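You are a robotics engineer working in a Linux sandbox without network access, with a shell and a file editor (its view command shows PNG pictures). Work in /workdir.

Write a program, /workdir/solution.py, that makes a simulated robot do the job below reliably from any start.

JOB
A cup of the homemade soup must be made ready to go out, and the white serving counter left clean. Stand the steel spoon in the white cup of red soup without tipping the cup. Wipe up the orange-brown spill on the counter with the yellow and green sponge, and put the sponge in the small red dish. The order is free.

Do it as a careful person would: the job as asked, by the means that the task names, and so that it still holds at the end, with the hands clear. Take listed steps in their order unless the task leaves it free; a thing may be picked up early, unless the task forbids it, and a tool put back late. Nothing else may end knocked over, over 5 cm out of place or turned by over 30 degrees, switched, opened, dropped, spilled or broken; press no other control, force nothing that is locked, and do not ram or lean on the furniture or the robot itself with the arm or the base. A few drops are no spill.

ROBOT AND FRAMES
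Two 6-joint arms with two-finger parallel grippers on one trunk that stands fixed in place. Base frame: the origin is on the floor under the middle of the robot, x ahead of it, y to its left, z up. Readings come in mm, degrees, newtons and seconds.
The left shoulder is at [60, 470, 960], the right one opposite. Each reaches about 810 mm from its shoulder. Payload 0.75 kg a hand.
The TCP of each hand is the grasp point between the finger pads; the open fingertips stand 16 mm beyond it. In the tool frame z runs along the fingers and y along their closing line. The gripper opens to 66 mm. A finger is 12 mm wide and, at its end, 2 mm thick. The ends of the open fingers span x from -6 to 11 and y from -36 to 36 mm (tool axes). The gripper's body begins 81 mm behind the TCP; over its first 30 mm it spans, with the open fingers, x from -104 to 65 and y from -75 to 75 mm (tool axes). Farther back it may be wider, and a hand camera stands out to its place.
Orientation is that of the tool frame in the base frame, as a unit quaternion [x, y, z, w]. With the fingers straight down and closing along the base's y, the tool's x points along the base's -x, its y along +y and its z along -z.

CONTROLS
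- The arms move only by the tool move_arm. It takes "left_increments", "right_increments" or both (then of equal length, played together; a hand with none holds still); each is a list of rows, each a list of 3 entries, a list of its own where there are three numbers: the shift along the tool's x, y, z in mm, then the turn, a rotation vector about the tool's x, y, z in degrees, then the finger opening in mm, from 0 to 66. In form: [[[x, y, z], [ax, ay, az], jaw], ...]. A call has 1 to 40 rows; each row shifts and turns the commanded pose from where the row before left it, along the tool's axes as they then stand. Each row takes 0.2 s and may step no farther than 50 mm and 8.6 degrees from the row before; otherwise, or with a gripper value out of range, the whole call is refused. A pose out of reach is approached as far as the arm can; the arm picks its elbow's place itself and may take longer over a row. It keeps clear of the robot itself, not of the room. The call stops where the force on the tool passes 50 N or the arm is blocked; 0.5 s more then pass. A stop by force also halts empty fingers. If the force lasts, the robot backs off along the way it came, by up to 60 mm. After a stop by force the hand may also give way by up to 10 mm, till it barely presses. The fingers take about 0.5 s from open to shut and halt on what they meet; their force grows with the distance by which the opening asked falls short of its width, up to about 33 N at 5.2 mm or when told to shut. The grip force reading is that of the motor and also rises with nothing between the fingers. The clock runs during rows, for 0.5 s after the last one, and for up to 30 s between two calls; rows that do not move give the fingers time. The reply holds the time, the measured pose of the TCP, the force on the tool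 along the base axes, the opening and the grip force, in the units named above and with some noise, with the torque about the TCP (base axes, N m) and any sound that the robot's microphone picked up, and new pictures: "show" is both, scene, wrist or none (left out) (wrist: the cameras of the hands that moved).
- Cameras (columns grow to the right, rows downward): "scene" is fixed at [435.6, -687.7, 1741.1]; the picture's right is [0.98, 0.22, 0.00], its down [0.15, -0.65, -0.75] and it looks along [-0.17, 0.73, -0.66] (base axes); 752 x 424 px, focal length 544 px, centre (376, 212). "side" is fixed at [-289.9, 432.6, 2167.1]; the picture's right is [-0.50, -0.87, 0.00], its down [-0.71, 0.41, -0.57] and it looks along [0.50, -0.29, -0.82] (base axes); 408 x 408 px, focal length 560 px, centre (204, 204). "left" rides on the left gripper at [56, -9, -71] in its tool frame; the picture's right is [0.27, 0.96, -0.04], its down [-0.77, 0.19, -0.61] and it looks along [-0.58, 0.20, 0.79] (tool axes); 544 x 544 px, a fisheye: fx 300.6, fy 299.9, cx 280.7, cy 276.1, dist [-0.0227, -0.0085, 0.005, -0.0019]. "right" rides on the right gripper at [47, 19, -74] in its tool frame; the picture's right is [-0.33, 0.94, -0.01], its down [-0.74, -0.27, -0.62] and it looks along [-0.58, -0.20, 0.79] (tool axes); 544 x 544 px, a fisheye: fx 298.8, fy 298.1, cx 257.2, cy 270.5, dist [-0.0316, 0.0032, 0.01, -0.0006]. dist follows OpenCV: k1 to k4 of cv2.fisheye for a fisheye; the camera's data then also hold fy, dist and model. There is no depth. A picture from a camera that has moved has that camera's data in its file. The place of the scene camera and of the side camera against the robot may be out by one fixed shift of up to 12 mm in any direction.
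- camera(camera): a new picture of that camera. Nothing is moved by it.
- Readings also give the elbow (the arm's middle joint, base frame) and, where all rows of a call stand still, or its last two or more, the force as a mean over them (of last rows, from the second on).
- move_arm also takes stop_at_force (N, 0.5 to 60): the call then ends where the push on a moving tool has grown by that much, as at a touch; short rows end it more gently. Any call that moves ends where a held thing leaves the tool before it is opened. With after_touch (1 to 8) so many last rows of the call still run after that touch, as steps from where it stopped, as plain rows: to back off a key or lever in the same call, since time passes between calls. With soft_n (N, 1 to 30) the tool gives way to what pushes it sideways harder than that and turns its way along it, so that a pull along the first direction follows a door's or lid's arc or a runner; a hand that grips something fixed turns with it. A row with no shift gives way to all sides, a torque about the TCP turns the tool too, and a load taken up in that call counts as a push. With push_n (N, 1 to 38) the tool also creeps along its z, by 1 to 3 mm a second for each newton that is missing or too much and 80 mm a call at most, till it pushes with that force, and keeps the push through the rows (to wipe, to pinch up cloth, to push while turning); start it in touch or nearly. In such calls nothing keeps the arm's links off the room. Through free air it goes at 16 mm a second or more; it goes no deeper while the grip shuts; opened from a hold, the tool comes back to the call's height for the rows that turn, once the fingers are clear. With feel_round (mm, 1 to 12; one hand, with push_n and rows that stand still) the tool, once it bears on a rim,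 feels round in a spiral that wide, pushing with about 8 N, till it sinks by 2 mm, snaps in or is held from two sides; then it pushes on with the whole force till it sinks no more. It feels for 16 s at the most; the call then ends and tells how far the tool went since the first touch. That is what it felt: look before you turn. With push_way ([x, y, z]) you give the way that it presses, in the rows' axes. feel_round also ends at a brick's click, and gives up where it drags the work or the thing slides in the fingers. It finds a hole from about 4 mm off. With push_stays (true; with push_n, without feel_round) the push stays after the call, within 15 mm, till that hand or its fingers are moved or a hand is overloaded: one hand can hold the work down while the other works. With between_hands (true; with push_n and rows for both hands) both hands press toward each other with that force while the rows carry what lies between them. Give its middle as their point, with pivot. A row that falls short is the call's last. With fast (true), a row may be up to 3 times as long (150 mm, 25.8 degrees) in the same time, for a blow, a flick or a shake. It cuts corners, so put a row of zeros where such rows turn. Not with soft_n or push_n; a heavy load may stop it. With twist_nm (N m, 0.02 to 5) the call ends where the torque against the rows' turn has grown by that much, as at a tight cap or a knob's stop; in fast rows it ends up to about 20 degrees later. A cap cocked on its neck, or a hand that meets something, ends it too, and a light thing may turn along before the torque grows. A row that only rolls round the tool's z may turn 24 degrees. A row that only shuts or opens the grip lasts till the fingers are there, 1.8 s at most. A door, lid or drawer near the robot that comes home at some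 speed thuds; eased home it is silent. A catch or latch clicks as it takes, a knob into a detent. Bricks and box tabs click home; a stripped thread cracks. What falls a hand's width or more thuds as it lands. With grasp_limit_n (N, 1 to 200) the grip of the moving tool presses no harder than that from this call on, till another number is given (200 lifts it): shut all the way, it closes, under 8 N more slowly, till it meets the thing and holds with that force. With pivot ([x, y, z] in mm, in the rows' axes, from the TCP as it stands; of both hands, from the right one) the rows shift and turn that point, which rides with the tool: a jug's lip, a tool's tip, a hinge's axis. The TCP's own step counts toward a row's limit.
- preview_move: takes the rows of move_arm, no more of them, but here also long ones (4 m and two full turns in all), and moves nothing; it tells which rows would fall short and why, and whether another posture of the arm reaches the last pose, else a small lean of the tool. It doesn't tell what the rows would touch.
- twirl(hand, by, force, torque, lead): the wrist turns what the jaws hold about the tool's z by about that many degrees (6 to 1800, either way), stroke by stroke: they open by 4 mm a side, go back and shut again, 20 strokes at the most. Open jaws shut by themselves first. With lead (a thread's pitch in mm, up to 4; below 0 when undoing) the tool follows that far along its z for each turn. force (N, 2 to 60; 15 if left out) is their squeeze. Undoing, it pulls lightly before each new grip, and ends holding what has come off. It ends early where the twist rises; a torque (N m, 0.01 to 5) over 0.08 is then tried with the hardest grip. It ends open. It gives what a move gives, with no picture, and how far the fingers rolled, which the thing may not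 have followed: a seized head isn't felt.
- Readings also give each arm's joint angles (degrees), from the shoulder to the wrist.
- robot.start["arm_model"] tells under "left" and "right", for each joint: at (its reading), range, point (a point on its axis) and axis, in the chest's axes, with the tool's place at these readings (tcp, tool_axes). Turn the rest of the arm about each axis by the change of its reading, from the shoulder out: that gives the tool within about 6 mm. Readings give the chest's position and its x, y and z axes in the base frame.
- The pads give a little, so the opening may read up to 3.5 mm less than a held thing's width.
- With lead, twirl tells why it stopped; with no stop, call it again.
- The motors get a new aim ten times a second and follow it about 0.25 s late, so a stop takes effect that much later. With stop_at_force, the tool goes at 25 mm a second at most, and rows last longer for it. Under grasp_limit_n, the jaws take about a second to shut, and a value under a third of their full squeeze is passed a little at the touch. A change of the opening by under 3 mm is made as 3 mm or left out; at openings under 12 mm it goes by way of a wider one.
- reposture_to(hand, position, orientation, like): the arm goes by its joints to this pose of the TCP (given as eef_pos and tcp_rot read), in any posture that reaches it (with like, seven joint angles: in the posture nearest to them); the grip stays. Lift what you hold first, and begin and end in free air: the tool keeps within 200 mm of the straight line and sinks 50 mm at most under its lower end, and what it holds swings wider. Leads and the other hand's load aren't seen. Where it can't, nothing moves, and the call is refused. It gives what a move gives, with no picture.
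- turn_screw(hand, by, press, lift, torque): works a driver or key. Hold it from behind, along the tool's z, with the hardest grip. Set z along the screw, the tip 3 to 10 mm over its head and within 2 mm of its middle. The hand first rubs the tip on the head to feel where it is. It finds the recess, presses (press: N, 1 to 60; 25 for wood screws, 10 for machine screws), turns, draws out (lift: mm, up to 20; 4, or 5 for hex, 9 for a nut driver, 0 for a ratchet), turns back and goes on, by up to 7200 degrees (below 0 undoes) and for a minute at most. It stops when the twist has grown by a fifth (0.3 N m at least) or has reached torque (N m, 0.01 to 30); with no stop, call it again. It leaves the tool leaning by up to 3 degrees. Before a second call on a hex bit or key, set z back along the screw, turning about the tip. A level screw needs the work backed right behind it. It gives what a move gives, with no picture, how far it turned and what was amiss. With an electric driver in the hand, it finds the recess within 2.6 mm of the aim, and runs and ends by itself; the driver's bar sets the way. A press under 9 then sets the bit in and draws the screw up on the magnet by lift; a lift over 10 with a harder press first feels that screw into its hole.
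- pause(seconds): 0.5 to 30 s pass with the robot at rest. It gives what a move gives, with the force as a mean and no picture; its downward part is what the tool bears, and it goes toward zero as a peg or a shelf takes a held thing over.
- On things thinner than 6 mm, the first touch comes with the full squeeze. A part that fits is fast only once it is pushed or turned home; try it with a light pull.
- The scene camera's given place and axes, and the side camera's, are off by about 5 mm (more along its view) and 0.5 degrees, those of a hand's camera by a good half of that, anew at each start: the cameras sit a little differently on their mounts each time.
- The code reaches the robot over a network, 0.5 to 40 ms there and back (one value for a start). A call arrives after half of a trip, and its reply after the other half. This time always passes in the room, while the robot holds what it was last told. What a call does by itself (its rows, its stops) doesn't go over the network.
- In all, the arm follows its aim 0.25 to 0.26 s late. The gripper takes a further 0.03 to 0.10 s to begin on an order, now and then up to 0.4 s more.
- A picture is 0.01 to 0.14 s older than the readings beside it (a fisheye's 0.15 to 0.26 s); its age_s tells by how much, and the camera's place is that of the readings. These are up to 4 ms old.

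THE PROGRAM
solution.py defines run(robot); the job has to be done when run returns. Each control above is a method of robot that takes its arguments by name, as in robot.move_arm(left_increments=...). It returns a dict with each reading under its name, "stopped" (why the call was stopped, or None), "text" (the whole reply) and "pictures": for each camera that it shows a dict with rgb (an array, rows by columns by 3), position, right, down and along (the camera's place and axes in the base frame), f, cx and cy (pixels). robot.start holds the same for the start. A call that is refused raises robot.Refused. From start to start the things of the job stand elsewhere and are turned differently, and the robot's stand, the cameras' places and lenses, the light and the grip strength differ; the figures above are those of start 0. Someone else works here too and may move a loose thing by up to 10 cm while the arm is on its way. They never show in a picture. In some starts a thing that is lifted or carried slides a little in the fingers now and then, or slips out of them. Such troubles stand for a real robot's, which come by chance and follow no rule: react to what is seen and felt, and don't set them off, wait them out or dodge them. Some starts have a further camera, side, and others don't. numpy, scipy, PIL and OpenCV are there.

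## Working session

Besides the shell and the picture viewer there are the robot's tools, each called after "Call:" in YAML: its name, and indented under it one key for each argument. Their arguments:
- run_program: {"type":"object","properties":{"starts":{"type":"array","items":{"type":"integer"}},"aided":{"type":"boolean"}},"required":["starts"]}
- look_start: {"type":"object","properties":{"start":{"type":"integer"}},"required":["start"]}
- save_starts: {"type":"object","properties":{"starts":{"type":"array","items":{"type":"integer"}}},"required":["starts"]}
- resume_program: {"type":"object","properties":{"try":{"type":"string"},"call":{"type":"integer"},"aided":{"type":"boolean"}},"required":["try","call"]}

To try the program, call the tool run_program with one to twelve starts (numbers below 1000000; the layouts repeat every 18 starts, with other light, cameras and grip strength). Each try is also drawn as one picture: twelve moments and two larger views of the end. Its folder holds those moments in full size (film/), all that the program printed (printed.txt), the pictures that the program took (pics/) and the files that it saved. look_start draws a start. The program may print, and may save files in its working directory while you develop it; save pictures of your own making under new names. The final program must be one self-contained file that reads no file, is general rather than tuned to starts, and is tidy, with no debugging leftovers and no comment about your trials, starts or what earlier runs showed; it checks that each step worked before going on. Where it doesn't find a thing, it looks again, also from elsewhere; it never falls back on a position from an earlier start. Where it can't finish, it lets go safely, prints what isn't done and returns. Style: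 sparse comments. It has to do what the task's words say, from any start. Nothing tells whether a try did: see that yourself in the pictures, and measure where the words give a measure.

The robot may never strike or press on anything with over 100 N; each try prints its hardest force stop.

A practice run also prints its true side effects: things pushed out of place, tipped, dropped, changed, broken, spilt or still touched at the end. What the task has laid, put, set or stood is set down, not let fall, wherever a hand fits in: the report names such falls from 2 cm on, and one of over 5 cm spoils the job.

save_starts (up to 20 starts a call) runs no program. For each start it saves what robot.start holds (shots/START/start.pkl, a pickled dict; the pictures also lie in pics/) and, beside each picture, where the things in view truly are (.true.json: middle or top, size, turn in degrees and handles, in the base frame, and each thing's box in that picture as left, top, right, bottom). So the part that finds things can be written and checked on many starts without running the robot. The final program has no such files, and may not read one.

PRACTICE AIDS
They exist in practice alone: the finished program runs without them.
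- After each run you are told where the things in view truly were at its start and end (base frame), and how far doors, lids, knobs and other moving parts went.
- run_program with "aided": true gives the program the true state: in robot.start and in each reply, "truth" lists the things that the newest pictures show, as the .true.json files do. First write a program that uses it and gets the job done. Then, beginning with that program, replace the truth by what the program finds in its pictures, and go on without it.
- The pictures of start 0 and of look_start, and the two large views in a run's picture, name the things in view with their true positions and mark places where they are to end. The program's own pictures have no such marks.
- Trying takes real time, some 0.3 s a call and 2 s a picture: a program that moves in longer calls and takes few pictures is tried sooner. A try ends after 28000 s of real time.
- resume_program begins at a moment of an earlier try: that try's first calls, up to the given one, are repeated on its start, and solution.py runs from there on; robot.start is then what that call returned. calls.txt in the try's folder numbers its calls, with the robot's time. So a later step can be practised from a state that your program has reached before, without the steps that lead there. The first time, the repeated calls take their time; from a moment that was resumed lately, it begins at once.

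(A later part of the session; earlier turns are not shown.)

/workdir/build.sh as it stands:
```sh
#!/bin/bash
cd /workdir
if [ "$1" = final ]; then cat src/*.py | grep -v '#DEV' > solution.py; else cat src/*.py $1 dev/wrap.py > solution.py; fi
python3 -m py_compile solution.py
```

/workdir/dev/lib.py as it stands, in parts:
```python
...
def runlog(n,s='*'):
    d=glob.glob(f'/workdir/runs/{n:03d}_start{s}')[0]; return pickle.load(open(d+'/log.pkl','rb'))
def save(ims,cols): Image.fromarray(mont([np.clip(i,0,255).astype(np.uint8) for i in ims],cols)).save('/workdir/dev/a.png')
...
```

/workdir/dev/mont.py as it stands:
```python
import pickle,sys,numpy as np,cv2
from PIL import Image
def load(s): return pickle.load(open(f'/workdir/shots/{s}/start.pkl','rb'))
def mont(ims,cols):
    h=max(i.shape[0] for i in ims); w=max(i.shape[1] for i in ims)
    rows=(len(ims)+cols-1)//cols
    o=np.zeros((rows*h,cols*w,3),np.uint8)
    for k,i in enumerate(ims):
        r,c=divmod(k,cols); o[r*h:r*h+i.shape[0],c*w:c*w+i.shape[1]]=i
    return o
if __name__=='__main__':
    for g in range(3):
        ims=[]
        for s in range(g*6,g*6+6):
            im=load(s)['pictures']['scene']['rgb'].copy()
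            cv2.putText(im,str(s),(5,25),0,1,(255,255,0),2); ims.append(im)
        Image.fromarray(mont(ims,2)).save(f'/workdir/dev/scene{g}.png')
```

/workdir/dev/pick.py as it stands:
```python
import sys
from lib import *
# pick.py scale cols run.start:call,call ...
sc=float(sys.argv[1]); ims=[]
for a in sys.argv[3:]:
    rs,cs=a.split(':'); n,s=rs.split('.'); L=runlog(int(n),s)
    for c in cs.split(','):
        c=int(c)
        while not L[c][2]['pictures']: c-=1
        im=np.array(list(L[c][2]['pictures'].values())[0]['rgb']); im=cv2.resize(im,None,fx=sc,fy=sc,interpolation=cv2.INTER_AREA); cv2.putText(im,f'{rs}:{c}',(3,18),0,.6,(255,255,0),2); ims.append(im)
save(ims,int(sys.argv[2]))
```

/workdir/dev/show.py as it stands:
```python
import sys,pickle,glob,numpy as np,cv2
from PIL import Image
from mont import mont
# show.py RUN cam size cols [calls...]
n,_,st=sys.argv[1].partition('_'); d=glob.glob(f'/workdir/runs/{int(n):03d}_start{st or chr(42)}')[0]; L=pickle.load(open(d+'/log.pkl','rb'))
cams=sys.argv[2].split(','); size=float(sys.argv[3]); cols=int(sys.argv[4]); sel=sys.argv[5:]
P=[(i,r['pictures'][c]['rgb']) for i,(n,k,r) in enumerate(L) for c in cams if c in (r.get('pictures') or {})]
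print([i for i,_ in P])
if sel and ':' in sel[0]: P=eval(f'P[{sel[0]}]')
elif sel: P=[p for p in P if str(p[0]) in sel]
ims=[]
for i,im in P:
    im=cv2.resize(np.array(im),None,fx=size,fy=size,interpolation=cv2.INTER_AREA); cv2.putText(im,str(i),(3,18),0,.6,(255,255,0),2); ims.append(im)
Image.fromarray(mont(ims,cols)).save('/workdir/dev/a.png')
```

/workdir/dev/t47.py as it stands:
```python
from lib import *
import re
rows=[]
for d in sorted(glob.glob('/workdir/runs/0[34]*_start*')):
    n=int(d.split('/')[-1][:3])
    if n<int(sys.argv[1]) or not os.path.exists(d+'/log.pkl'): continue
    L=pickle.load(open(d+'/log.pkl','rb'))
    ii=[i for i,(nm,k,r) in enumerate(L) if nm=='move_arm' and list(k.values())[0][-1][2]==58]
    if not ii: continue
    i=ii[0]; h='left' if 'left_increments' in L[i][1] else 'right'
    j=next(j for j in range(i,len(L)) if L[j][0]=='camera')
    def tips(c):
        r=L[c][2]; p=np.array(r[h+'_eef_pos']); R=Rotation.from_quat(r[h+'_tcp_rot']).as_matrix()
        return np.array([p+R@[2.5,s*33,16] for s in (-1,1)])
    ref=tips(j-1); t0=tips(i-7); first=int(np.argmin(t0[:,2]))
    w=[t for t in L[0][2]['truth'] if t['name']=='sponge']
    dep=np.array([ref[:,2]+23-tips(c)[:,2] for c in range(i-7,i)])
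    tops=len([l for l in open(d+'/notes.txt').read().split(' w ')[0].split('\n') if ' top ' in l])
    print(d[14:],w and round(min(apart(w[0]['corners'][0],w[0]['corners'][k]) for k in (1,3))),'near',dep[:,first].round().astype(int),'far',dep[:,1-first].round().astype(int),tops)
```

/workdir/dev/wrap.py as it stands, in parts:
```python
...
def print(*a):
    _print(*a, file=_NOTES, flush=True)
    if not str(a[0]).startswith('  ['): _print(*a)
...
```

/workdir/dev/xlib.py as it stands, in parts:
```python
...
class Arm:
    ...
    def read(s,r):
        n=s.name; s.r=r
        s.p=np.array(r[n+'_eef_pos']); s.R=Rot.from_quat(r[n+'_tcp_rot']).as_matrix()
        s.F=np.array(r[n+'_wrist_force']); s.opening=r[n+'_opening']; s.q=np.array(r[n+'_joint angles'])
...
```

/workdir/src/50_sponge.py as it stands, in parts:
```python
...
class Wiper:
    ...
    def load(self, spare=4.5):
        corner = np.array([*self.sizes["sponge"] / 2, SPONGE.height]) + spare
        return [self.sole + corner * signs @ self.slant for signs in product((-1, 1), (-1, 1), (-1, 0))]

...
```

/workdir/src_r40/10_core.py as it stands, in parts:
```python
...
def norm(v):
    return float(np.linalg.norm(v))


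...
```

Call:
run_program:
  starts: [69,33]
  aided: true

```text
start 69: the program ran to its end; ended at 167 s after 154 calls; force stops 0; side effects: none; picture: runs/041_start69/film.png
truly, at the start (base frame, mm): soup spoon middle [381.0, 18.0, 932.0], turned -85.0 degrees; sponge middle [510.0, 331.0, 939.0]; sponge dish top [459.0, 528.0, 927.0], turned -69.0 degrees; red sponge dish middle [459.0, 528.0, 930.0], turned -69.0 degrees; far fridge door middle [11.0, -785.0, 1088.0], turned to 0.0 degrees (shut 0.0, open 110.0)
truly, at the end (base frame, mm): soup spoon middle [381.0, 18.0, 932.0], turned -85.0 degrees; sponge middle [458.0, 524.0, 943.0]; sponge dish top [459.0, 529.0, 927.0], turned -69.0 degrees; red sponge dish middle [459.0, 529.0, 930.0], turned -69.0 degrees; far fridge door middle [11.0, -785.0, 1088.0], turned to 0.0 degrees (shut 0.0, open 110.0); mug middle [462.0, 836.0, 980.0], turned -26.0 degrees
truly, parts that move: far fridge door turns from 0 (shut) to 110 (open) degrees: 0 at the start, 0 to 0 on the way, 0 at the end
Trouble: the fingers did not get down beside the sponge
The job is done.

start 33: the program ran to its end; ended at 171 s after 161 calls; force stops 0; side effects: none; picture: runs/041_start33/film.png
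truly, at the start (base frame, mm): soup spoon middle [381.0, 18.0, 932.0], turned -85.0 degrees; soup cup top [517.0, 13.0, 929.0], turned -86.0 degrees; sponge middle [510.0, 331.0, 939.0]; sponge dish top [459.0, 528.0, 927.0], turned -69.0 degrees; red sponge dish middle [459.0, 528.0, 930.0], turned -69.0 degrees; far fridge door middle [11.0, -785.0, 1088.0], turned to 0.0 degrees (shut 0.0, open 110.0); mug middle [462.0, 836.0, 980.0], turned -26.0 degrees
truly, at the end (base frame, mm): soup spoon middle [381.0, 18.0, 932.0], turned -85.0 degrees; sponge middle [459.0, 525.0, 943.0]; sponge dish top [459.0, 528.0, 927.0], turned -69.0 degrees; red sponge dish middle [459.0, 528.0, 930.0], turned -69.0 degrees; far fridge door middle [11.0, -785.0, 1088.0], turned to 0.0 degrees (shut 0.0, open 110.0); mug middle [462.0, 836.0, 980.0], turned -26.0 degrees
truly, parts that move: far fridge door turns from 0 (shut) to 110 (open) degrees: 0 at the start, 0 to 0 on the way, 0 at the end
Trouble: the fingers did not get down beside the sponge
The job is done.
```

```bash
cd /workdir/dev && sed -n 8,24p ../runs/041_start69/notes.txt; python3 show.py 41_69 left 0.55 4 8:16
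```

```text
18 sponge 2  [505.6 335.7 954.7] 167.7 [93.4 63.7] [-0.0 -0.4 -0.0 1.4 1.9 -1.0] miss 0.45 0.08
21 sponge 3  [506.5 335.4 955.0] 167.7 [93.4 63.6] [-0.0 -0.3 0.0 1.4 1.8 -1.0] miss 0.44 0.10
25 sponge 4  [507.0 334.5 955.2] 167.8 [93.6 63.7] [-0.0 -0.4 0.0 1.2 1.6 -1.1] miss 0.64 0.22
40 top [-4.7 -8.7 -40.0] 48.7 [5.0 17.9 23.6]
44 top [-4.8 -9.8 -40.0] 47.7 [5.8 18.9 24.2]
48 top [-4.1 -9.0 -40.0] 47.9 [5.3 18.7 23.6]
58 top [-2.8 -5.8 14.1] 29.6 [0.1 0.3 0.8]
59 TRUE left [47.0 -224.0 9.0] 25.0 [459.0 528.0 930.0] [0.5 -0.5 13.2]
Trouble: the fingers did not get down beside the sponge
65 sponge 1  [503.4 306.5 954.7] 167.6 [94.5 64.3] [-0.0 -0.5 -0.1 1.1 1.7 -1.1] miss 0.46 0.06
65 sponge 1  [503.4 306.5 954.7] 167.6 [94.5 64.3] [-0.0 -0.5 -0.1 1.1 1.7 -1.1] miss 0.46 0.06
68 sponge 2  [503.5 307.7 954.7] 167.7 [94.3 64.2] [-0.0 -0.5 -0.1 1.2 1.7 -1.1] miss 0.47 0.05
71 sponge 3  [503.9 307.2 955.1] 167.7 [94.0 63.9] [0.0 -0.4 -0.1 1.1 1.6 -1.1] miss 0.46 0.02
74 sponge 4  [503.8 306.3 955.3] 167.7 [93.9 63.7] [0.0 -0.4 -0.1 1.0 1.6 -1.1] miss 0.56 0.08
90 top [0.0 -0.2 -22.4] 30.8 [0.2 0.6 1.0]
  [91 row 1 (left hand): the held thing left the tool]
97 w [28.0 -2.5 1.5] 6.20
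[0, 3, 6, 9, 12, 15, 18, 21, 25, 40, 44, 48, 50, 58, 59, 65, 68, 71, 74, 90, 118, 121, 125, 140, 144, 145, 149, 153]
```

View /workdir/dev/a.png

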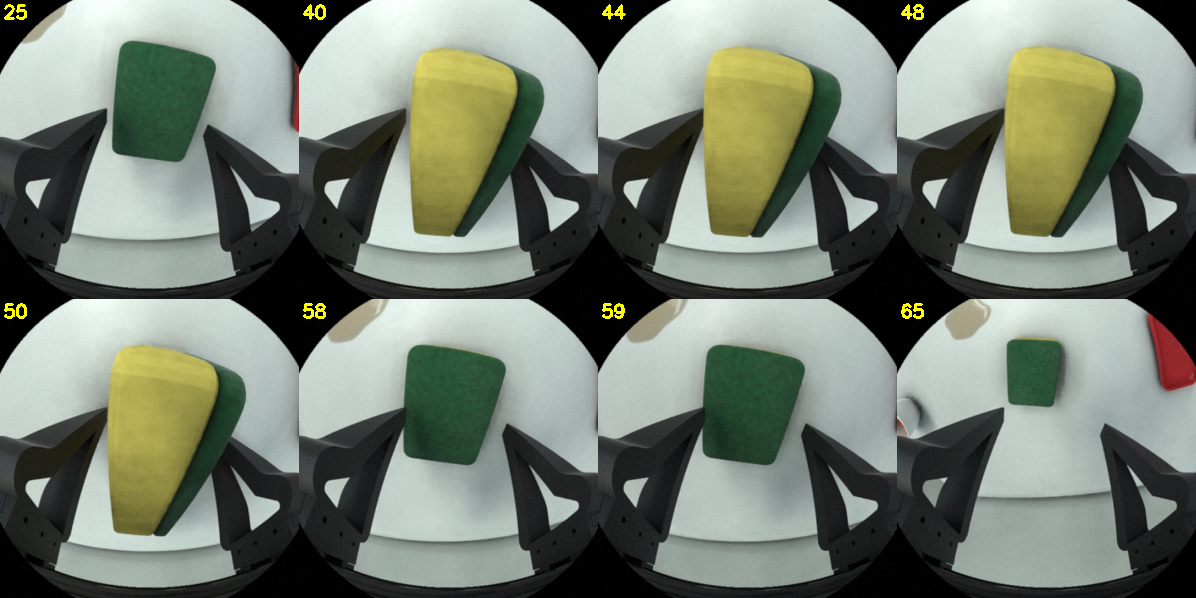

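```bash
cd /workdir && ./build.sh && grep -c forced solution.py
```

```text
0
```

Call:
run_program:
  starts: [69,72,73,74,75,78,79,81,82,83,84,85]
  aided: true

```text
start 69: the program ran to its end; ended at 289 s after 195 calls; force stops 0; side effects: none; picture: runs/042_start69/film.png
truly, at the start (base frame, mm): soup spoon middle [381.0, 18.0, 932.0], turned -85.0 degrees; sponge middle [510.0, 331.0, 939.0]; sponge dish top [459.0, 528.0, 927.0], turned -69.0 degrees; red sponge dish middle [459.0, 528.0, 930.0], turned -69.0 degrees; far fridge door middle [11.0, -785.0, 1088.0], turned to 0.0 degrees (shut 0.0, open 110.0)
truly, at the end (base frame, mm): soup spoon middle [543.0, 19.0, 987.0], turned -166.0 degrees; soup cup top [503.0, 9.0, 929.0], turned -85.0 degrees; sponge middle [458.0, 526.0, 943.0]; sponge dish top [458.0, 534.0, 927.0], turned -69.0 degrees; red sponge dish middle [458.0, 534.0, 930.0], turned -69.0 degrees; far fridge door middle [11.0, -785.0, 1088.0], turned to 0.0 degrees (shut 0.0, open 110.0); mug middle [462.0, 836.0, 980.0], turned -26.0 degrees
truly, parts that move: far fridge door turns from 0 (shut) to 110 (open) degrees: 0 at the start, 0 to 0 on the way, 0 at the end
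The job is done.

start 72: the program ran to its end; ended at 219 s after 177 calls; force stops 0; side effects: none; picture: runs/042_start72/film.png
truly, at the start (base frame, mm): soup spoon middle [335.0, -139.0, 959.0], turned 79.0 degrees; soup cup top [502.0, -61.0, 956.0], turned 32.0 degrees; sponge middle [348.0, 212.0, 966.0]; sponge dish top [378.0, 403.0, 954.0], turned -54.0 degrees; red sponge dish middle [378.0, 403.0, 957.0], turned -54.0 degrees; soup cup middle [502.0, -61.0, 984.0], turned 32.0 degrees
truly, at the end (base frame, mm): soup spoon middle [543.0, -52.0, 1015.0], turned -165.0 degrees; soup cup top [502.0, -61.0, 956.0], turned 32.0 degrees; sponge middle [373.0, 400.0, 970.0]; sponge dish top [377.0, 404.0, 954.0], turned -54.0 degrees; red sponge dish middle [377.0, 404.0, 957.0], turned -54.0 degrees; mug middle [478.0, 711.0, 1008.0], turned -31.0 degrees; cup rack middle [514.0, 789.0, 1013.0], turned -91.0 degrees
The job is done.

start 73: the program ran to its end; ended at 232 s after 181 calls; force stops 0; side effects: none; picture: runs/042_start73/film.png
truly, at the start (base frame, mm): soup spoon middle [305.0, -89.0, 988.0], turned -89.0 degrees; soup cup top [438.0, -44.0, 985.0], turned -125.0 degrees; sponge middle [320.0, 225.0, 996.0]; sponge dish top [328.0, 361.0, 983.0], turned 94.0 degrees; red sponge dish middle [328.0, 361.0, 986.0], turned 94.0 degrees; soup cup middle [438.0, -44.0, 1014.0], turned -125.0 degrees
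truly, at the end (base frame, mm): soup spoon middle [481.0, -42.0, 1046.0], turned -178.0 degrees; soup cup top [438.0, -44.0, 985.0], turned -125.0 degrees; sponge middle [321.0, 353.0, 1000.0]; sponge dish top [328.0, 361.0, 983.0], turned 94.0 degrees; red sponge dish middle [328.0, 361.0, 986.0], turned 94.0 degrees; mug middle [423.0, 744.0, 1038.0], turned -29.0 degrees; cup rack middle [456.0, 826.0, 1044.0], turned -89.0 degrees
The job is done.

start 74: the program ran to its end; ended at 246 s after 182 calls; force stops 0; side effects: none; picture: runs/042_start74/film.png
truly, at the start (base frame, mm): soup spoon middle [372.0, -99.0, 944.0], turned -84.0 degrees; soup cup top [500.0, -113.0, 941.0], turned -84.0 degrees; sponge middle [386.0, 228.0, 951.0]; sponge dish top [504.0, 324.0, 939.0], turned -27.0 degrees; soup cup middle [500.0, -113.0, 968.0], turned -84.0 degrees; red sponge dish middle [504.0, 324.0, 942.0], turned -27.0 degrees
truly, at the end (base frame, mm): soup spoon middle [541.0, -114.0, 998.0], turned 179.0 degrees; soup cup top [501.0, -113.0, 941.0], turned -84.0 degrees; sponge middle [504.0, 323.0, 955.0]; sponge dish top [502.0, 325.0, 939.0], turned -27.0 degrees; red sponge dish middle [502.0, 325.0, 942.0], turned -27.0 degrees; mug middle [483.0, 721.0, 991.0], turned -29.0 degrees; cup rack middle [514.0, 799.0, 996.0], turned -89.0 degrees; mug middle [563.0, 782.0, 991.0], turned -89.0 degrees
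The job is done.

start 75: the program ran to its end; ended at 210 s after 173 calls; force stops 0; side effects: none; picture: runs/042_start75/film.png
truly, at the start (base frame, mm): soup spoon middle [374.0, 129.0, 991.0], turned -90.0 degrees; sponge middle [358.0, 482.0, 998.0]; sponge dish top [501.0, 578.0, 985.0], turned -81.0 degrees; soup cup middle [464.0, 52.0, 1016.0], turned -90.0 degrees; red sponge dish middle [501.0, 578.0, 988.0], turned -81.0 degrees; far fridge door middle [-51.0, -704.0, 1153.0], turned to 0.0 degrees (shut 0.0, open 110.0)
truly, at the end (base frame, mm): soup spoon middle [501.0, 30.0, 1048.0], turned 148.0 degrees; soup cup top [464.0, 52.0, 987.0], turned -90.0 degrees; sponge middle [494.0, 577.0, 1002.0]; sponge dish top [501.0, 578.0, 985.0], turned -81.0 degrees; red sponge dish middle [501.0, 578.0, 988.0], turned -81.0 degrees; far fridge door middle [-51.0, -704.0, 1153.0], turned to 0.0 degrees (shut 0.0, open 110.0)
truly, parts that move: far fridge door turns from 0 (shut) to 110 (open) degrees: 0 at the start, 0 to 0 on the way, 0 at the end
The job is done.

start 78: the program ran to its end; ended at 237 s after 180 calls; force stops 0; side effects: none; picture: runs/042_start78/film.png
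truly, at the start (base frame, mm): soup spoon middle [407.0, -62.0, 939.0], turned 86.0 degrees; soup cup top [563.0, -89.0, 936.0], turned -131.0 degrees; sponge middle [437.0, 232.0, 946.0]; sponge dish top [421.0, 379.0, 934.0], turned 173.0 degrees; red sponge dish middle [421.0, 379.0, 937.0], turned 173.0 degrees; soup cup middle [563.0, -89.0, 963.0], turned -131.0 degrees
truly, at the end (base frame, mm): soup spoon middle [600.0, -99.0, 994.0], turned 164.0 degrees; soup cup top [561.0, -89.0, 936.0], turned -133.0 degrees; sponge middle [421.0, 380.0, 950.0]; sponge dish top [421.0, 379.0, 934.0], turned 173.0 degrees; red sponge dish middle [421.0, 379.0, 937.0], turned 173.0 degrees; mug middle [495.0, 693.0, 986.0], turned -33.0 degrees; cup rack middle [531.0, 768.0, 992.0], turned -93.0 degrees; mug middle [579.0, 748.0, 986.0], turned -93.0 degrees; mug middle [502.0, 848.0, 986.0], turned 27.0 degrees
The job is done.

start 79: the program ran to its end; ended at 234 s after 189 calls; force stops 0; side effects: none; picture: runs/042_start79/film.png
truly, at the start (base frame, mm): soup spoon middle [392.0, -134.0, 928.0], turned -74.0 degrees; sponge middle [357.0, 208.0, 935.0]; sponge dish top [345.0, 329.0, 923.0], turned -92.0 degrees; red sponge dish middle [345.0, 329.0, 926.0], turned -92.0 degrees; soup cup middle [495.0, -12.0, 952.0], turned -89.0 degrees
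truly, at the end (base frame, mm): soup spoon middle [505.0, 27.0, 983.0], turned -105.0 degrees; sponge middle [345.0, 326.0, 939.0]; sponge dish top [345.0, 329.0, 923.0], turned -92.0 degrees; red sponge dish middle [345.0, 329.0, 926.0], turned -92.0 degrees; mug middle [413.0, 717.0, 975.0], turned -28.0 degrees; cup rack middle [443.0, 796.0, 981.0], turned -88.0 degrees; mug middle [493.0, 780.0, 975.0], turned -88.0 degrees; mug middle [407.0, 872.0, 975.0], turned 32.0 degrees; brown serving tray middle [432.0, 835.0, 930.0], turned -88.0 degrees
The job is done.

start 81: the program ran to its end; ended at 245 s after 183 calls; force stops 0; side effects: none; picture: runs/042_start81/film.png
truly, at the start (base frame, mm): soup spoon middle [374.0, -103.0, 978.0], turned -80.0 degrees; sponge middle [367.0, 204.0, 985.0]; sponge dish top [443.0, 344.0, 973.0], turned 171.0 degrees; red sponge dish middle [443.0, 344.0, 976.0], turned 171.0 degrees
truly, at the end (base frame, mm): soup spoon middle [621.0, -80.0, 1036.0], turned 100.0 degrees; soup cup top [612.0, -38.0, 975.0], turned -176.0 degrees; sponge middle [441.0, 340.0, 990.0]; sponge dish top [443.0, 344.0, 973.0], turned 171.0 degrees; red sponge dish middle [443.0, 344.0, 976.0], turned 171.0 degrees; mug middle [431.0, 733.0, 1028.0], turned -24.0 degrees; cup rack middle [458.0, 817.0, 1034.0], turned -84.0 degrees; mug middle [511.0, 804.0, 1028.0], turned -84.0 degrees
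The job is done.

start 82: the program ran to its end; ended at 249 s after 200 calls; force stops 0; side effects: none; picture: runs/042_start82/film.png
truly, at the start (base frame, mm): soup spoon middle [329.0, -134.0, 938.0], turned 95.0 degrees; sponge middle [350.0, 233.0, 945.0]; sponge dish top [409.0, 362.0, 933.0], turned 153.0 degrees; red sponge dish middle [409.0, 362.0, 936.0], turned 153.0 degrees; soup cup middle [496.0, 32.0, 962.0], turned -73.0 degrees
truly, at the end (base frame, mm): soup spoon middle [536.0, 21.0, 993.0], turned 172.0 degrees; sponge middle [411.0, 359.0, 949.0]; sponge dish top [409.0, 363.0, 933.0], turned 154.0 degrees; red sponge dish middle [409.0, 363.0, 936.0], turned 154.0 degrees; mug middle [482.0, 704.0, 985.0], turned -32.0 degrees; cup rack middle [517.0, 779.0, 990.0], turned -92.0 degrees; mug middle [565.0, 760.0, 985.0], turned -92.0 degrees; mug middle [487.0, 858.0, 985.0], turned 28.0 degrees
Trouble: the spoon is not under the hand
The job is done.

start 83: the program ran to its end; ended at 227 s after 180 calls; force stops 0; side effects: none; picture: runs/042_start83/film.png
truly, at the start (base frame, mm): soup spoon middle [354.0, -124.0, 956.0], turned 92.0 degrees; sponge middle [341.0, 242.0, 963.0]; sponge dish top [459.0, 378.0, 951.0], turned 31.0 degrees; red sponge dish middle [459.0, 378.0, 954.0], turned 31.0 degrees; soup cup middle [507.0, -123.0, 981.0], turned 17.0 degrees
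truly, at the end (base frame, mm): soup spoon middle [543.0, -145.0, 1012.0], turned 152.0 degrees; soup cup top [507.0, -123.0, 953.0], turned 17.0 degrees; sponge middle [454.0, 382.0, 967.0]; sponge dish top [459.0, 378.0, 951.0], turned 31.0 degrees; red sponge dish middle [459.0, 378.0, 954.0], turned 31.0 degrees; mug middle [427.0, 756.0, 1004.0], turned -27.0 degrees; cup rack middle [457.0, 836.0, 1010.0], turned -87.0 degrees; mug middle [508.0, 820.0, 1004.0], turned -87.0 degrees; soup cup middle [507.0, -123.0, 981.0], turned 17.0 degrees
The job is done.

start 84: the program ran to its end; ended at 290 s after 251 calls; force stops 0; side effects: none; picture: runs/042_start84/film.png
truly, at the start (base frame, mm): soup spoon middle [455.0, -117.0, 984.0], turned -77.0 degrees; soup cup top [569.0, -188.0, 980.0], turned -128.0 degrees; sponge middle [425.0, 260.0, 991.0]; sponge dish top [551.0, 281.0, 978.0], turned 101.0 degrees; red sponge dish middle [551.0, 281.0, 981.0], turned 101.0 degrees; soup cup middle [569.0, -188.0, 1009.0], turned -128.0 degrees
truly, at the end (base frame, mm): soup spoon middle [584.0, -148.0, 1041.0], turned -112.0 degrees; soup cup top [569.0, -188.0, 980.0], turned -128.0 degrees; sponge middle [549.0, 280.0, 995.0]; sponge dish top [551.0, 281.0, 978.0], turned 101.0 degrees; red sponge dish middle [551.0, 281.0, 981.0], turned 101.0 degrees; mug middle [561.0, 757.0, 1033.0], turned 14.0 degrees; soup cup middle [569.0, -188.0, 1009.0], turned -128.0 degrees
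Trouble: the spoon sits askew in the fingers
Trouble: the spoon sits askew in the fingers
The job is done.

start 85: the program ran to its end; ended at 250 s after 186 calls; force stops 0; side effects: none; picture: runs/042_start85/film.png
truly, at the start (base frame, mm): soup spoon middle [392.0, -75.0, 972.0], turned -95.0 degrees; sponge middle [393.0, 236.0, 979.0]; sponge dish top [436.0, 431.0, 967.0], turned 177.0 degrees; red sponge dish middle [436.0, 431.0, 970.0], turned 177.0 degrees; soup cup middle [562.0, -87.0, 997.0], turned -85.0 degrees
truly, at the end (base frame, mm): soup spoon middle [595.0, -114.0, 1029.0], turned 142.0 degrees; sponge middle [436.0, 432.0, 983.0]; sponge dish top [436.0, 431.0, 967.0], turned 177.0 degrees; red sponge dish middle [436.0, 431.0, 970.0], turned 177.0 degrees; mug middle [447.0, 762.0, 1021.0], turned -40.0 degrees
The job is done.
```

```bash
cd /workdir/dev && python3 t47.py 42; cat > t51.py <<'E'
from lib import *
import re
ims=[]
for d in sorted(glob.glob('/workdir/runs/%03d_*'%int(sys.argv[1]))):
    L=pickle.load(open(d+'/log.pkl','rb')); N=open(d+'/notes.txt').read().split('\n')
    ids=[int(l.split()[0]) for l in N if re.match(r'\d+ stains',l)]
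    print(d[-8:],[l for l in N if ' stains' in l][1:])
    for c in (ids[0],ids[-1]):
        im=np.array(list(L[c][2]['pictures'].values())[0]['rgb'])[20:280,170:390].copy(); cv2.putText(im,d[-2:]+':%d'%c,(3,18),0,.6,(0,0,255),2); ims.append(im)
save(ims,6)
E
python3 t51.py 42; sed -n '/style/,$p' ../runs/042_start69/notes.txt | cut -c1-170
```

```text
042_start69 59 near [13 11 13 13 15 19 16] far [-12  -7   0   7  15  19  16] 1
042_start72 60 near [15 14 14 14 14 15 19] far [-9 -4  1  7 14 16 19] 1
042_start73 62 near [18 16 15 16 15 19 19] far [-7 -2  3  9 15 19 19] 1
042_start74 59 near [ 8  8  9 12 13 16 17] far [-17 -11  -3   5  13  16  16] 1
042_start75 62 near [12  9 12 14 17 17 18] far [-12 -10  -1   7  17  17  17] 1
042_start78 58 near [12 12 13 15 18 17 18] far [-13  -7   1   8  18  18  18] 1
042_start79 58 near [10  9  9 11 14 15 18] far [-14  -9  -3   4  14  15  18] 1
042_start81 61 near [ 6  5  7 10 10 13 15] far [-19 -14  -6   2  10  13  16] 1
042_start82 58 near [ 7  9 11 14 17 18 20] far [-17 -10  -2   7  17  19  20] 1
042_start83 60 near [ 5  9 10 12 15 17 19] far [-20 -10  -3   6  15  17  19] 1
042_start84 62 near [ 9  9 10 12 13 16 23] far [-14  -9  -2   6  14  18  23] 1
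042_start85 61 near [10 12 11 14 17 16 18] far [-16  -7  -2   6  17  16  18] 2
_start69 ['74 stains ()', '107 stains ()']
_start72 ['72 stains ()', '104 stains ()']
_start73 ['67 stains ()', '99 stains ()']
_start74 ['73 stains ()', '108 stains ()']
_start75 ['72 stains ()', '102 stains ()']
_start78 ['67 stains ()', '99 stains ()']
_start79 ['76 stains ()', '108 stains ()']
_start81 ['68 stains ()', '102 stains ()']
_start82 ['68 stains ()', '100 stains ()']
_start83 ['72 stains ()', '104 stains ()']
_start84 ['67 stains ()', '99 stains ()']
_start85 ['75 stains ()', '106 stains ()']
130 style right 8.14 Grasp(along=-20, pitch=-20, roll=0)
135 spoon ([373.7 21.1 931.5] 275.0 0.55)
139 spoon ([373.9 19.1 931.5] 276.0 0.65)
153 shut [2.7 -1.0 -3.1] 7.00 931.5
157 hold 7.00 32.5 0.48 -15 -22
157 in [0.0 0.0 0.0] [98.4 97.0 0.0]
159 release 10.7 [57.6 44.6 58.1 -81.3 49.4 -69.3]
165 hold 7.00 33.0 0.74 -12 -24
165 below 0 0
165 glance 0.44 [-113.5 -33.9 102.7]
170 hold 7.00 33.2 0.98 -16 -20
170 cup 1  [508.6 15.7 967.2] 89.3 [75.2 80.6] [-0.1 -0.0 -0.8 0.5 2.4 -4.3] miss 0.72 0.33
170 cup 1  [508.6 15.7 967.2] 166.8 [75.2 80.6] [-0.1 -0.0 -0.8 0.5 2.4 -4.3] miss 0.72 0.33
170 release 6.55 [55.8 42.7 58.7 -73.6 37.6 -91.8]
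177 hold 7.00 33.0 0.74 -16 -20
177 below 251 0
177 release 5.21 [55.8 42.7 58.7 -73.6 37.6 -91.8]
184 TRUE down [41.0 7.0 78.0] -166.0 51 believed [38.3 10.0 75.3] 51.5
189 TRUE away [40.0 10.0 64.0] -166.0 43 believed
194 cup 1  [494.0 12.4 967.3] 126.4 [75.1 80.7] [-0.1 0.0 -0.7 0.7 2.6 -4.2] miss 0.49 0.12
194 cup 1  [494.0 12.4 967.3] 166.8 [75.1 80.7] [-0.1 0.0 -0.7 0.7 2.6 -4.2] miss 0.49 0.12
194 neck 24.5 9.09
The job is done.
```

View /workdir/dev/a.png

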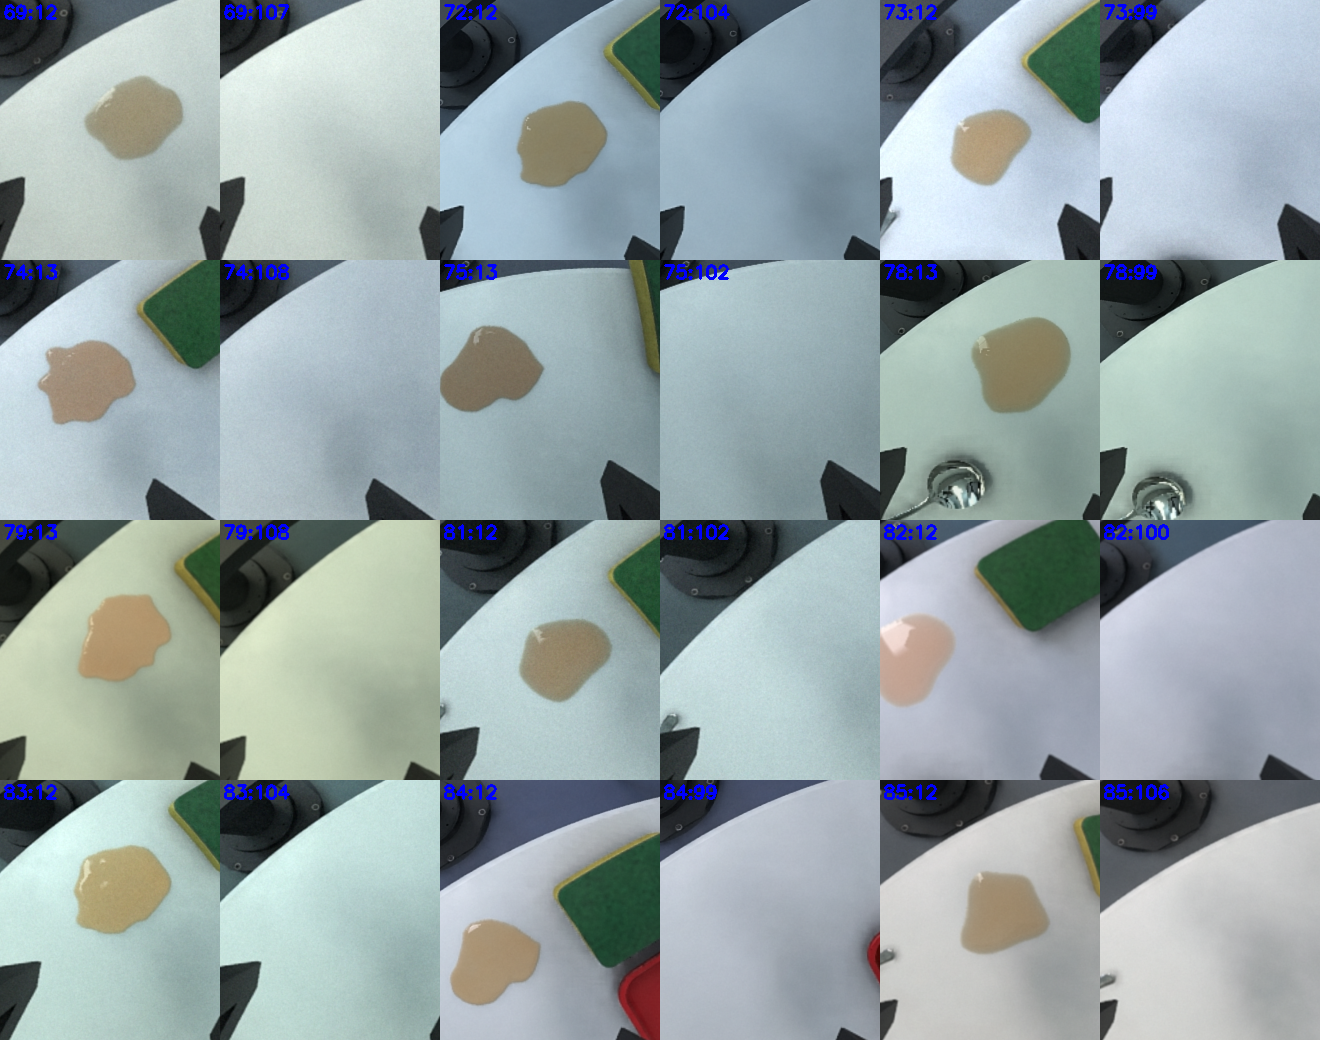

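```bash
cd /workdir/dev && cat > t52.py <<'E'
from lib import *
for d in sorted(glob.glob('/workdir/runs/0[34]*_start*')):
    n=int(d.split('/')[-1][:3])
    if n<int(sys.argv[1]) or not os.path.exists(d+'/log.pkl'): continue
    L=pickle.load(open(d+'/log.pkl','rb')); last=None; out=[]
    for i,(nm,k,r) in enumerate(L):
        for t in r.get('truth') or []:
            if t['name']=='soup cup':
                p=np.array(t.get('centre') or t['top'])[:2]
                if last is not None and norm(p-last[1])>2.5: out.append((last[0],i,p-last[1],t.get('tilt')))
                last=i,p
    if out: print(d[14:],out,[l.split()[0]+l.split()[2] for l in open(d+'/notes.txt') if 'TRUE down' in l or 'TRUE away' in l])
E
python3 t52.py 37; python3 pick.py 0.8 3 42.69:165,170,177,183,184,194; sed -n '/stains ()/,/style/p' ../runs/042_start69/notes.txt | cut -c1-150 | tail -22
```

```text
038_start50 [(270, 271, array([3., 8.]), None)] []
039_start61 [(176, 177, array([-2., -5.]), 0)] ['174down', '179away']
042_start69 [(186, 187, array([-14.,  -4.]), 0)] ['184down', '189away']
77 dish 1  [453.6 528.6 938.1] 20.1 [139.4 95.5] [-0.0 -0.2 0.0 1.0 1.8 -1.1] miss 0.48 0.16
  [91 row 2 (left hand): the held thing left the tool]
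95 TRUE lifted [1.0 -10.0 23.0] 40.0 [458.0 534.0 930.0] [0.7 -1.5 3.8]
99 top [-1.9 0.3 14.3] 30.4 [0.1 0.3 0.4]
100 TRUE left [0.0 -8.0 13.0] 28.0 [458.0 534.0 930.0] [-0.9 -0.0 10.4]
104 dish 1  [450.9 536.1 938.7] 20.3 [139.2 95.6] [-0.0 -0.1 0.1 1.1 1.7 -1.1] miss 0.56 0.04
104 dish 1  [450.9 536.1 938.7] 20.3 [139.2 95.6] [-0.0 -0.1 0.1 1.1 1.7 -1.1] miss 0.56 0.04
104 in dish [0.1 -7.7 22.8] -9.74
107 stains ()
111 cup 1  [521.7 15.2 962.3] 166.8 [76.5 81.5] [0.0 0.0 0.1 -1.2 0.8 -0.7] miss 0.56 0.27
111 cup 1  [521.7 15.2 962.3] 119.3 [76.5 81.5] [0.0 0.0 0.1 -1.2 0.8 -0.7] miss 0.56 0.27
114 cup 2  [507.5 21.0 962.9] 166.8 [76.5 81.2] [-0.0 -0.4 -0.0 0.9 1.9 -4.3] miss 0.66 2.59
117 cup 3  [508.2 20.2 963.3] 166.8 [77.1 81.7] [-0.0 -0.6 -0.2 0.9 2.3 -4.3] miss 0.65 2.86
117 release 3.53 [51.9 40.3 58.5 -53.9 31.5 -99.6]
120 cup 4  [507.1 17.1 964.8] 166.8 [75.5 80.2] [-0.0 -0.5 -0.4 0.7 2.6 -3.9] miss 1.35 2.70
120 cup 4 mouth [508.4 17.8 968.4] 166.8 [75.3 80.9] [-0.2 -0.3 -0.4 0.8 2.1 -4.1] miss 0.75 2.54
120 release 3.93 [52.0 39.2 59.7 -53.9 31.6 -99.8]
123 cup 4  [508.4 17.8 965.7] 166.8 [75.1 81.5] [-0.1 -0.2 -0.8 0.7 2.5 -3.9] miss 0.97 2.68
123 cup 4 mouth [507.7 17.7 966.9] 166.8 [75.1 80.7] [-0.1 -0.1 -0.7 0.9 2.4 -4.2] miss 0.57 2.89
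127 spoon ([374.4 26.2 931.5] 275.0 0.73)
130 spoon ([374.4 24.2 931.5] 275.0 0.56)
130 style right 8.14 Grasp(along=-20, pitch=-20, roll=0)
```

View /workdir/dev/a.png

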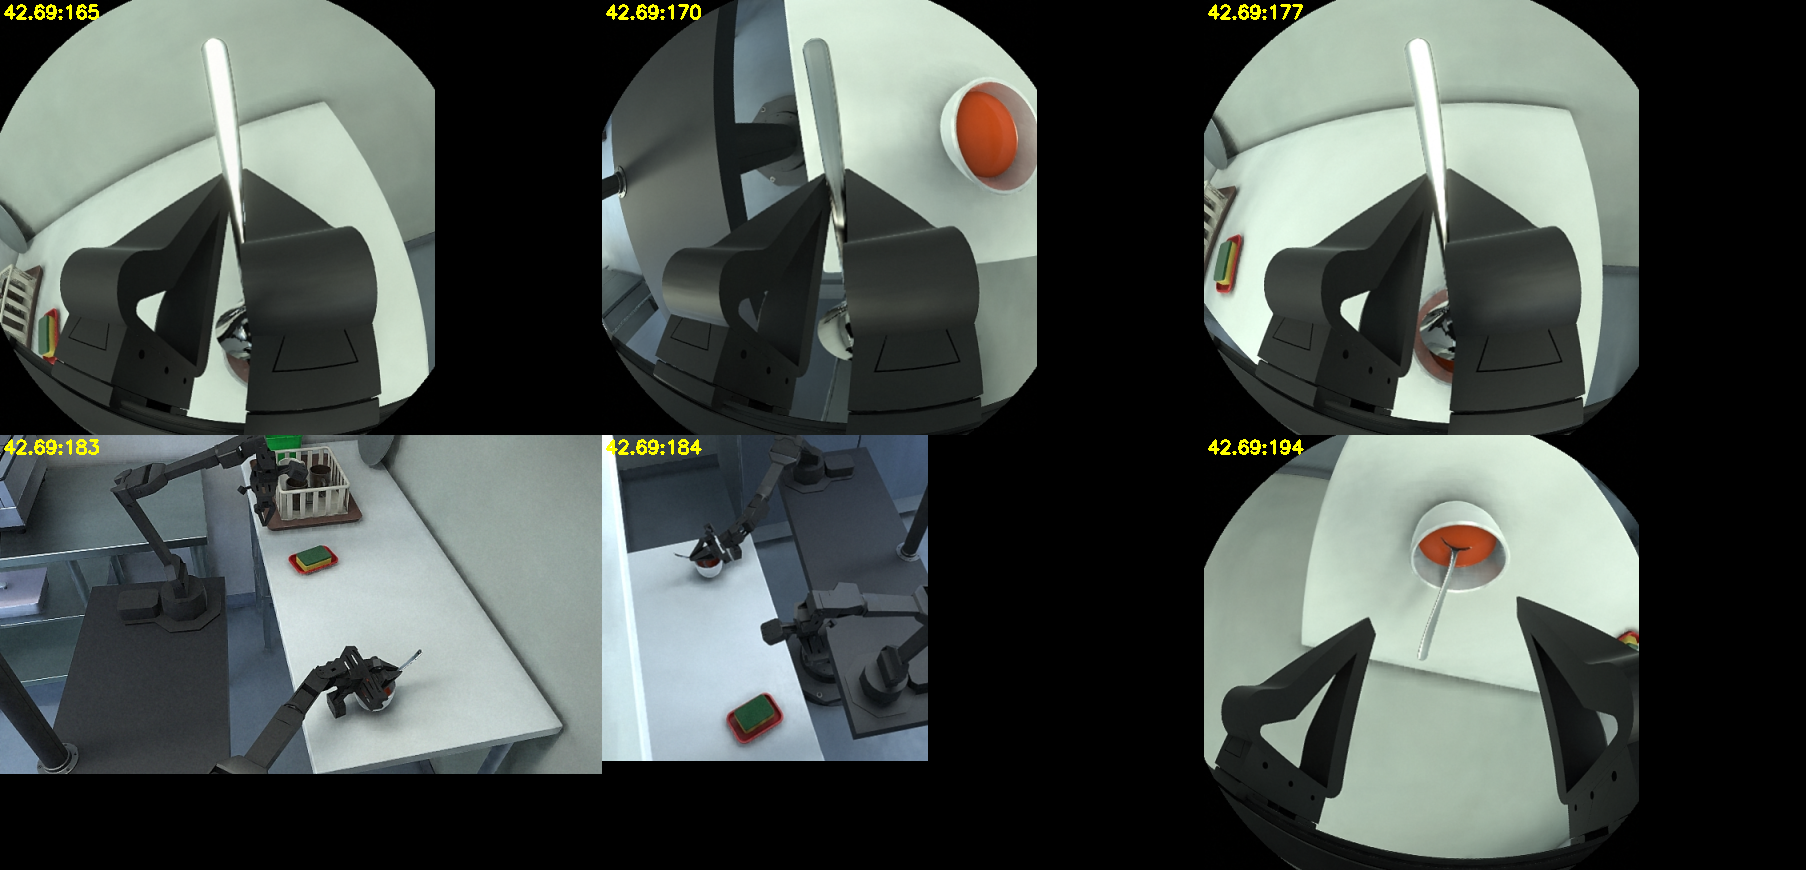

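```bash
cd /workdir/dev && cat > t53.py <<'E'
from lib import *
for n,s,a,b in ((42,69,178,192),(39,61,169,181)):
    L=runlog(n,s)
    for i in range(a,b):
        nm,k,r=L[i]; T={t['name']:t for t in r.get('truth') or [] if 'centre' in t}
        h='left' if 'left_increments' in k else 'right'
        o=[i,nm[:4]]
        if nm=='move_arm':
            R=Rotation.from_quat(r[h+'_tcp_rot']).as_matrix()
            o+=[r[h+'_eef_pos'],'z',(R[:,2]*100).round(),'y',(R[:,1]*100).round(),r[h+'_opening'],r[h+'_wrist_force']]
        if 'soup cup' in T: o+=['cup',T['soup cup']['centre']]
        if 'soup spoon' in T: o+=['sp',T['soup spoon']['centre'],T['soup spoon']['tilt']]
        print(*o)
E
python3 t53.py
```

```text
178 move [546.3, 34.5, 1095.5] z [ 91.  28. -31.] y [ 27. -96.  -7.] 7.0 [17.3, 25.5, 3.1] cup [517.0, 13.0, 957.0] sp [559.0, 22.0, 1077.0] 51
179 move [546.2, 34.1, 1073.1] z [ 91.  28. -32.] y [ 27. -96.  -7.] 7.0 [12.6, 21.8, 1.4] cup [517.0, 13.0, 957.0] sp [559.0, 21.0, 1055.0] 51
180 move [544.4, 32.6, 1040.0] z [ 90.  28. -32.] y [ 27. -96.  -7.] 7.0 [3.6, 7.7, 3.3] cup [517.0, 13.0, 957.0] sp [558.0, 19.0, 1023.0] 51
181 move [544.7, 34.0, 1031.7] z [ 90.  29. -32.] y [ 28. -96.  -7.] 7.0 [0.0, 0.8, 4.8] cup [517.0, 13.0, 957.0] sp [558.0, 20.0, 1016.0] 51
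182 move [543.8, 33.9, 1016.0] z [ 90.  29. -32.] y [ 28. -96.  -7.] 7.0 [1.1, 4.1, 4.7] cup [517.0, 13.0, 957.0] sp [558.0, 20.0, 1001.0] 51
183 came cup [517.0, 13.0, 957.0] sp [558.0, 20.0, 1001.0] 51
184 came cup [517.0, 13.0, 957.0] sp [558.0, 20.0, 1001.0] 51
185 move [544.0, 33.9, 1013.5] z [ 90.  29. -33.] y [ 28. -96.  -7.] 17.9 [-7.1, -10.3, 0.5] cup [517.0, 13.0, 957.0] sp [557.0, 22.0, 987.0] 43
186 move [543.7, 33.8, 1012.7] z [ 90.  29. -33.] y [ 28. -96.  -6.] 33.9 [-9.2, -13.7, 2.0] cup [517.0, 13.0, 957.0] sp [557.0, 22.0, 987.0] 43
187 move [497.4, 23.7, 1018.8] z [ 89.  28. -35.] y [ 28. -96.  -4.] 33.9 [12.4, 19.0, -2.5] cup [503.0, 9.0, 957.0] sp [543.0, 19.0, 987.0] 43
188 came cup [503.0, 9.0, 957.0] sp [543.0, 19.0, 987.0] 43
189 came cup [503.0, 9.0, 957.0] sp [543.0, 19.0, 987.0] 43
190 move [497.7, 23.8, 1074.7] z [ 89.  28. -36.] y [ 28. -96.  -3.] 33.9 [0.6, 0.1, -8.2] cup [503.0, 9.0, 957.0] sp [543.0, 19.0, 987.0] 43
191 move [460.1, -34.9, 1112.8] z [ 35.  35. -87.] y [-69.  72.   1.] 65.9 [18.3, 22.6, 12.2] cup [503.0, 9.0, 957.0] sp [543.0, 19.0, 987.0] 43
169 move [512.9, 22.6, 1069.2] z [ 21.  89. -40.] y [ 96. -27. -10.] 7.2 [4.6, 1.8, 5.9] cup [495.0, -12.0, 952.0] sp [505.0, 28.0, 1044.0] 55
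170 move [512.9, 23.2, 1041.2] z [ 21.  89. -40.] y [ 96. -27. -10.] 7.2 [5.1, 2.4, 6.0] cup [495.0, -12.0, 952.0] sp [504.0, 29.0, 1016.0] 55
171 move [514.3, 22.0, 1028.3] z [ 22.  89. -39.] y [ 95. -28. -11.] 7.2 [4.6, 3.0, 6.1] cup [495.0, -12.0, 952.0] sp [505.0, 28.0, 1004.0] 55
172 move [514.1, 21.9, 1018.9] z [ 22.  89. -39.] y [ 95. -28. -11.] 7.2 [4.4, 3.3, 5.9] cup [495.0, -12.0, 952.0] sp [505.0, 28.0, 994.0] 55
173 came cup [495.0, -12.0, 952.0] sp [505.0, 28.0, 994.0] 55
174 came cup [495.0, -12.0, 952.0] sp [505.0, 28.0, 994.0] 55
175 move [514.2, 21.9, 1018.9] z [ 22.  89. -39.] y [ 95. -28. -11.] 18.2 [4.6, 3.3, 5.2] cup [494.0, -12.0, 952.0] sp [507.0, 26.0, 983.0] 43
176 move [514.9, 21.4, 1017.6] z [ 22.  89. -39.] y [ 95. -28. -11.] 34.4 [-8.0, -5.0, 1.8] cup [494.0, -12.0, 952.0] sp [507.0, 26.0, 983.0] 43
177 move [505.4, -25.8, 1027.2] z [ 21.  88. -42.] y [ 95. -28. -13.] 34.4 [19.0, 14.4, -1.6] cup [492.0, -17.0, 952.0] sp [506.0, 21.0, 983.0] 43
178 came cup [492.0, -17.0, 952.0] sp [506.0, 21.0, 983.0] 43
179 came cup [492.0, -17.0, 952.0] sp [506.0, 21.0, 983.0] 43
180 move [505.8, -27.1, 1080.3] z [ 20.  88. -43.] y [ 95. -29. -14.] 34.4 [-1.8, -0.3, -8.6] cup [492.0, -17.0, 952.0] sp [506.0, 21.0, 983.0] 43
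```

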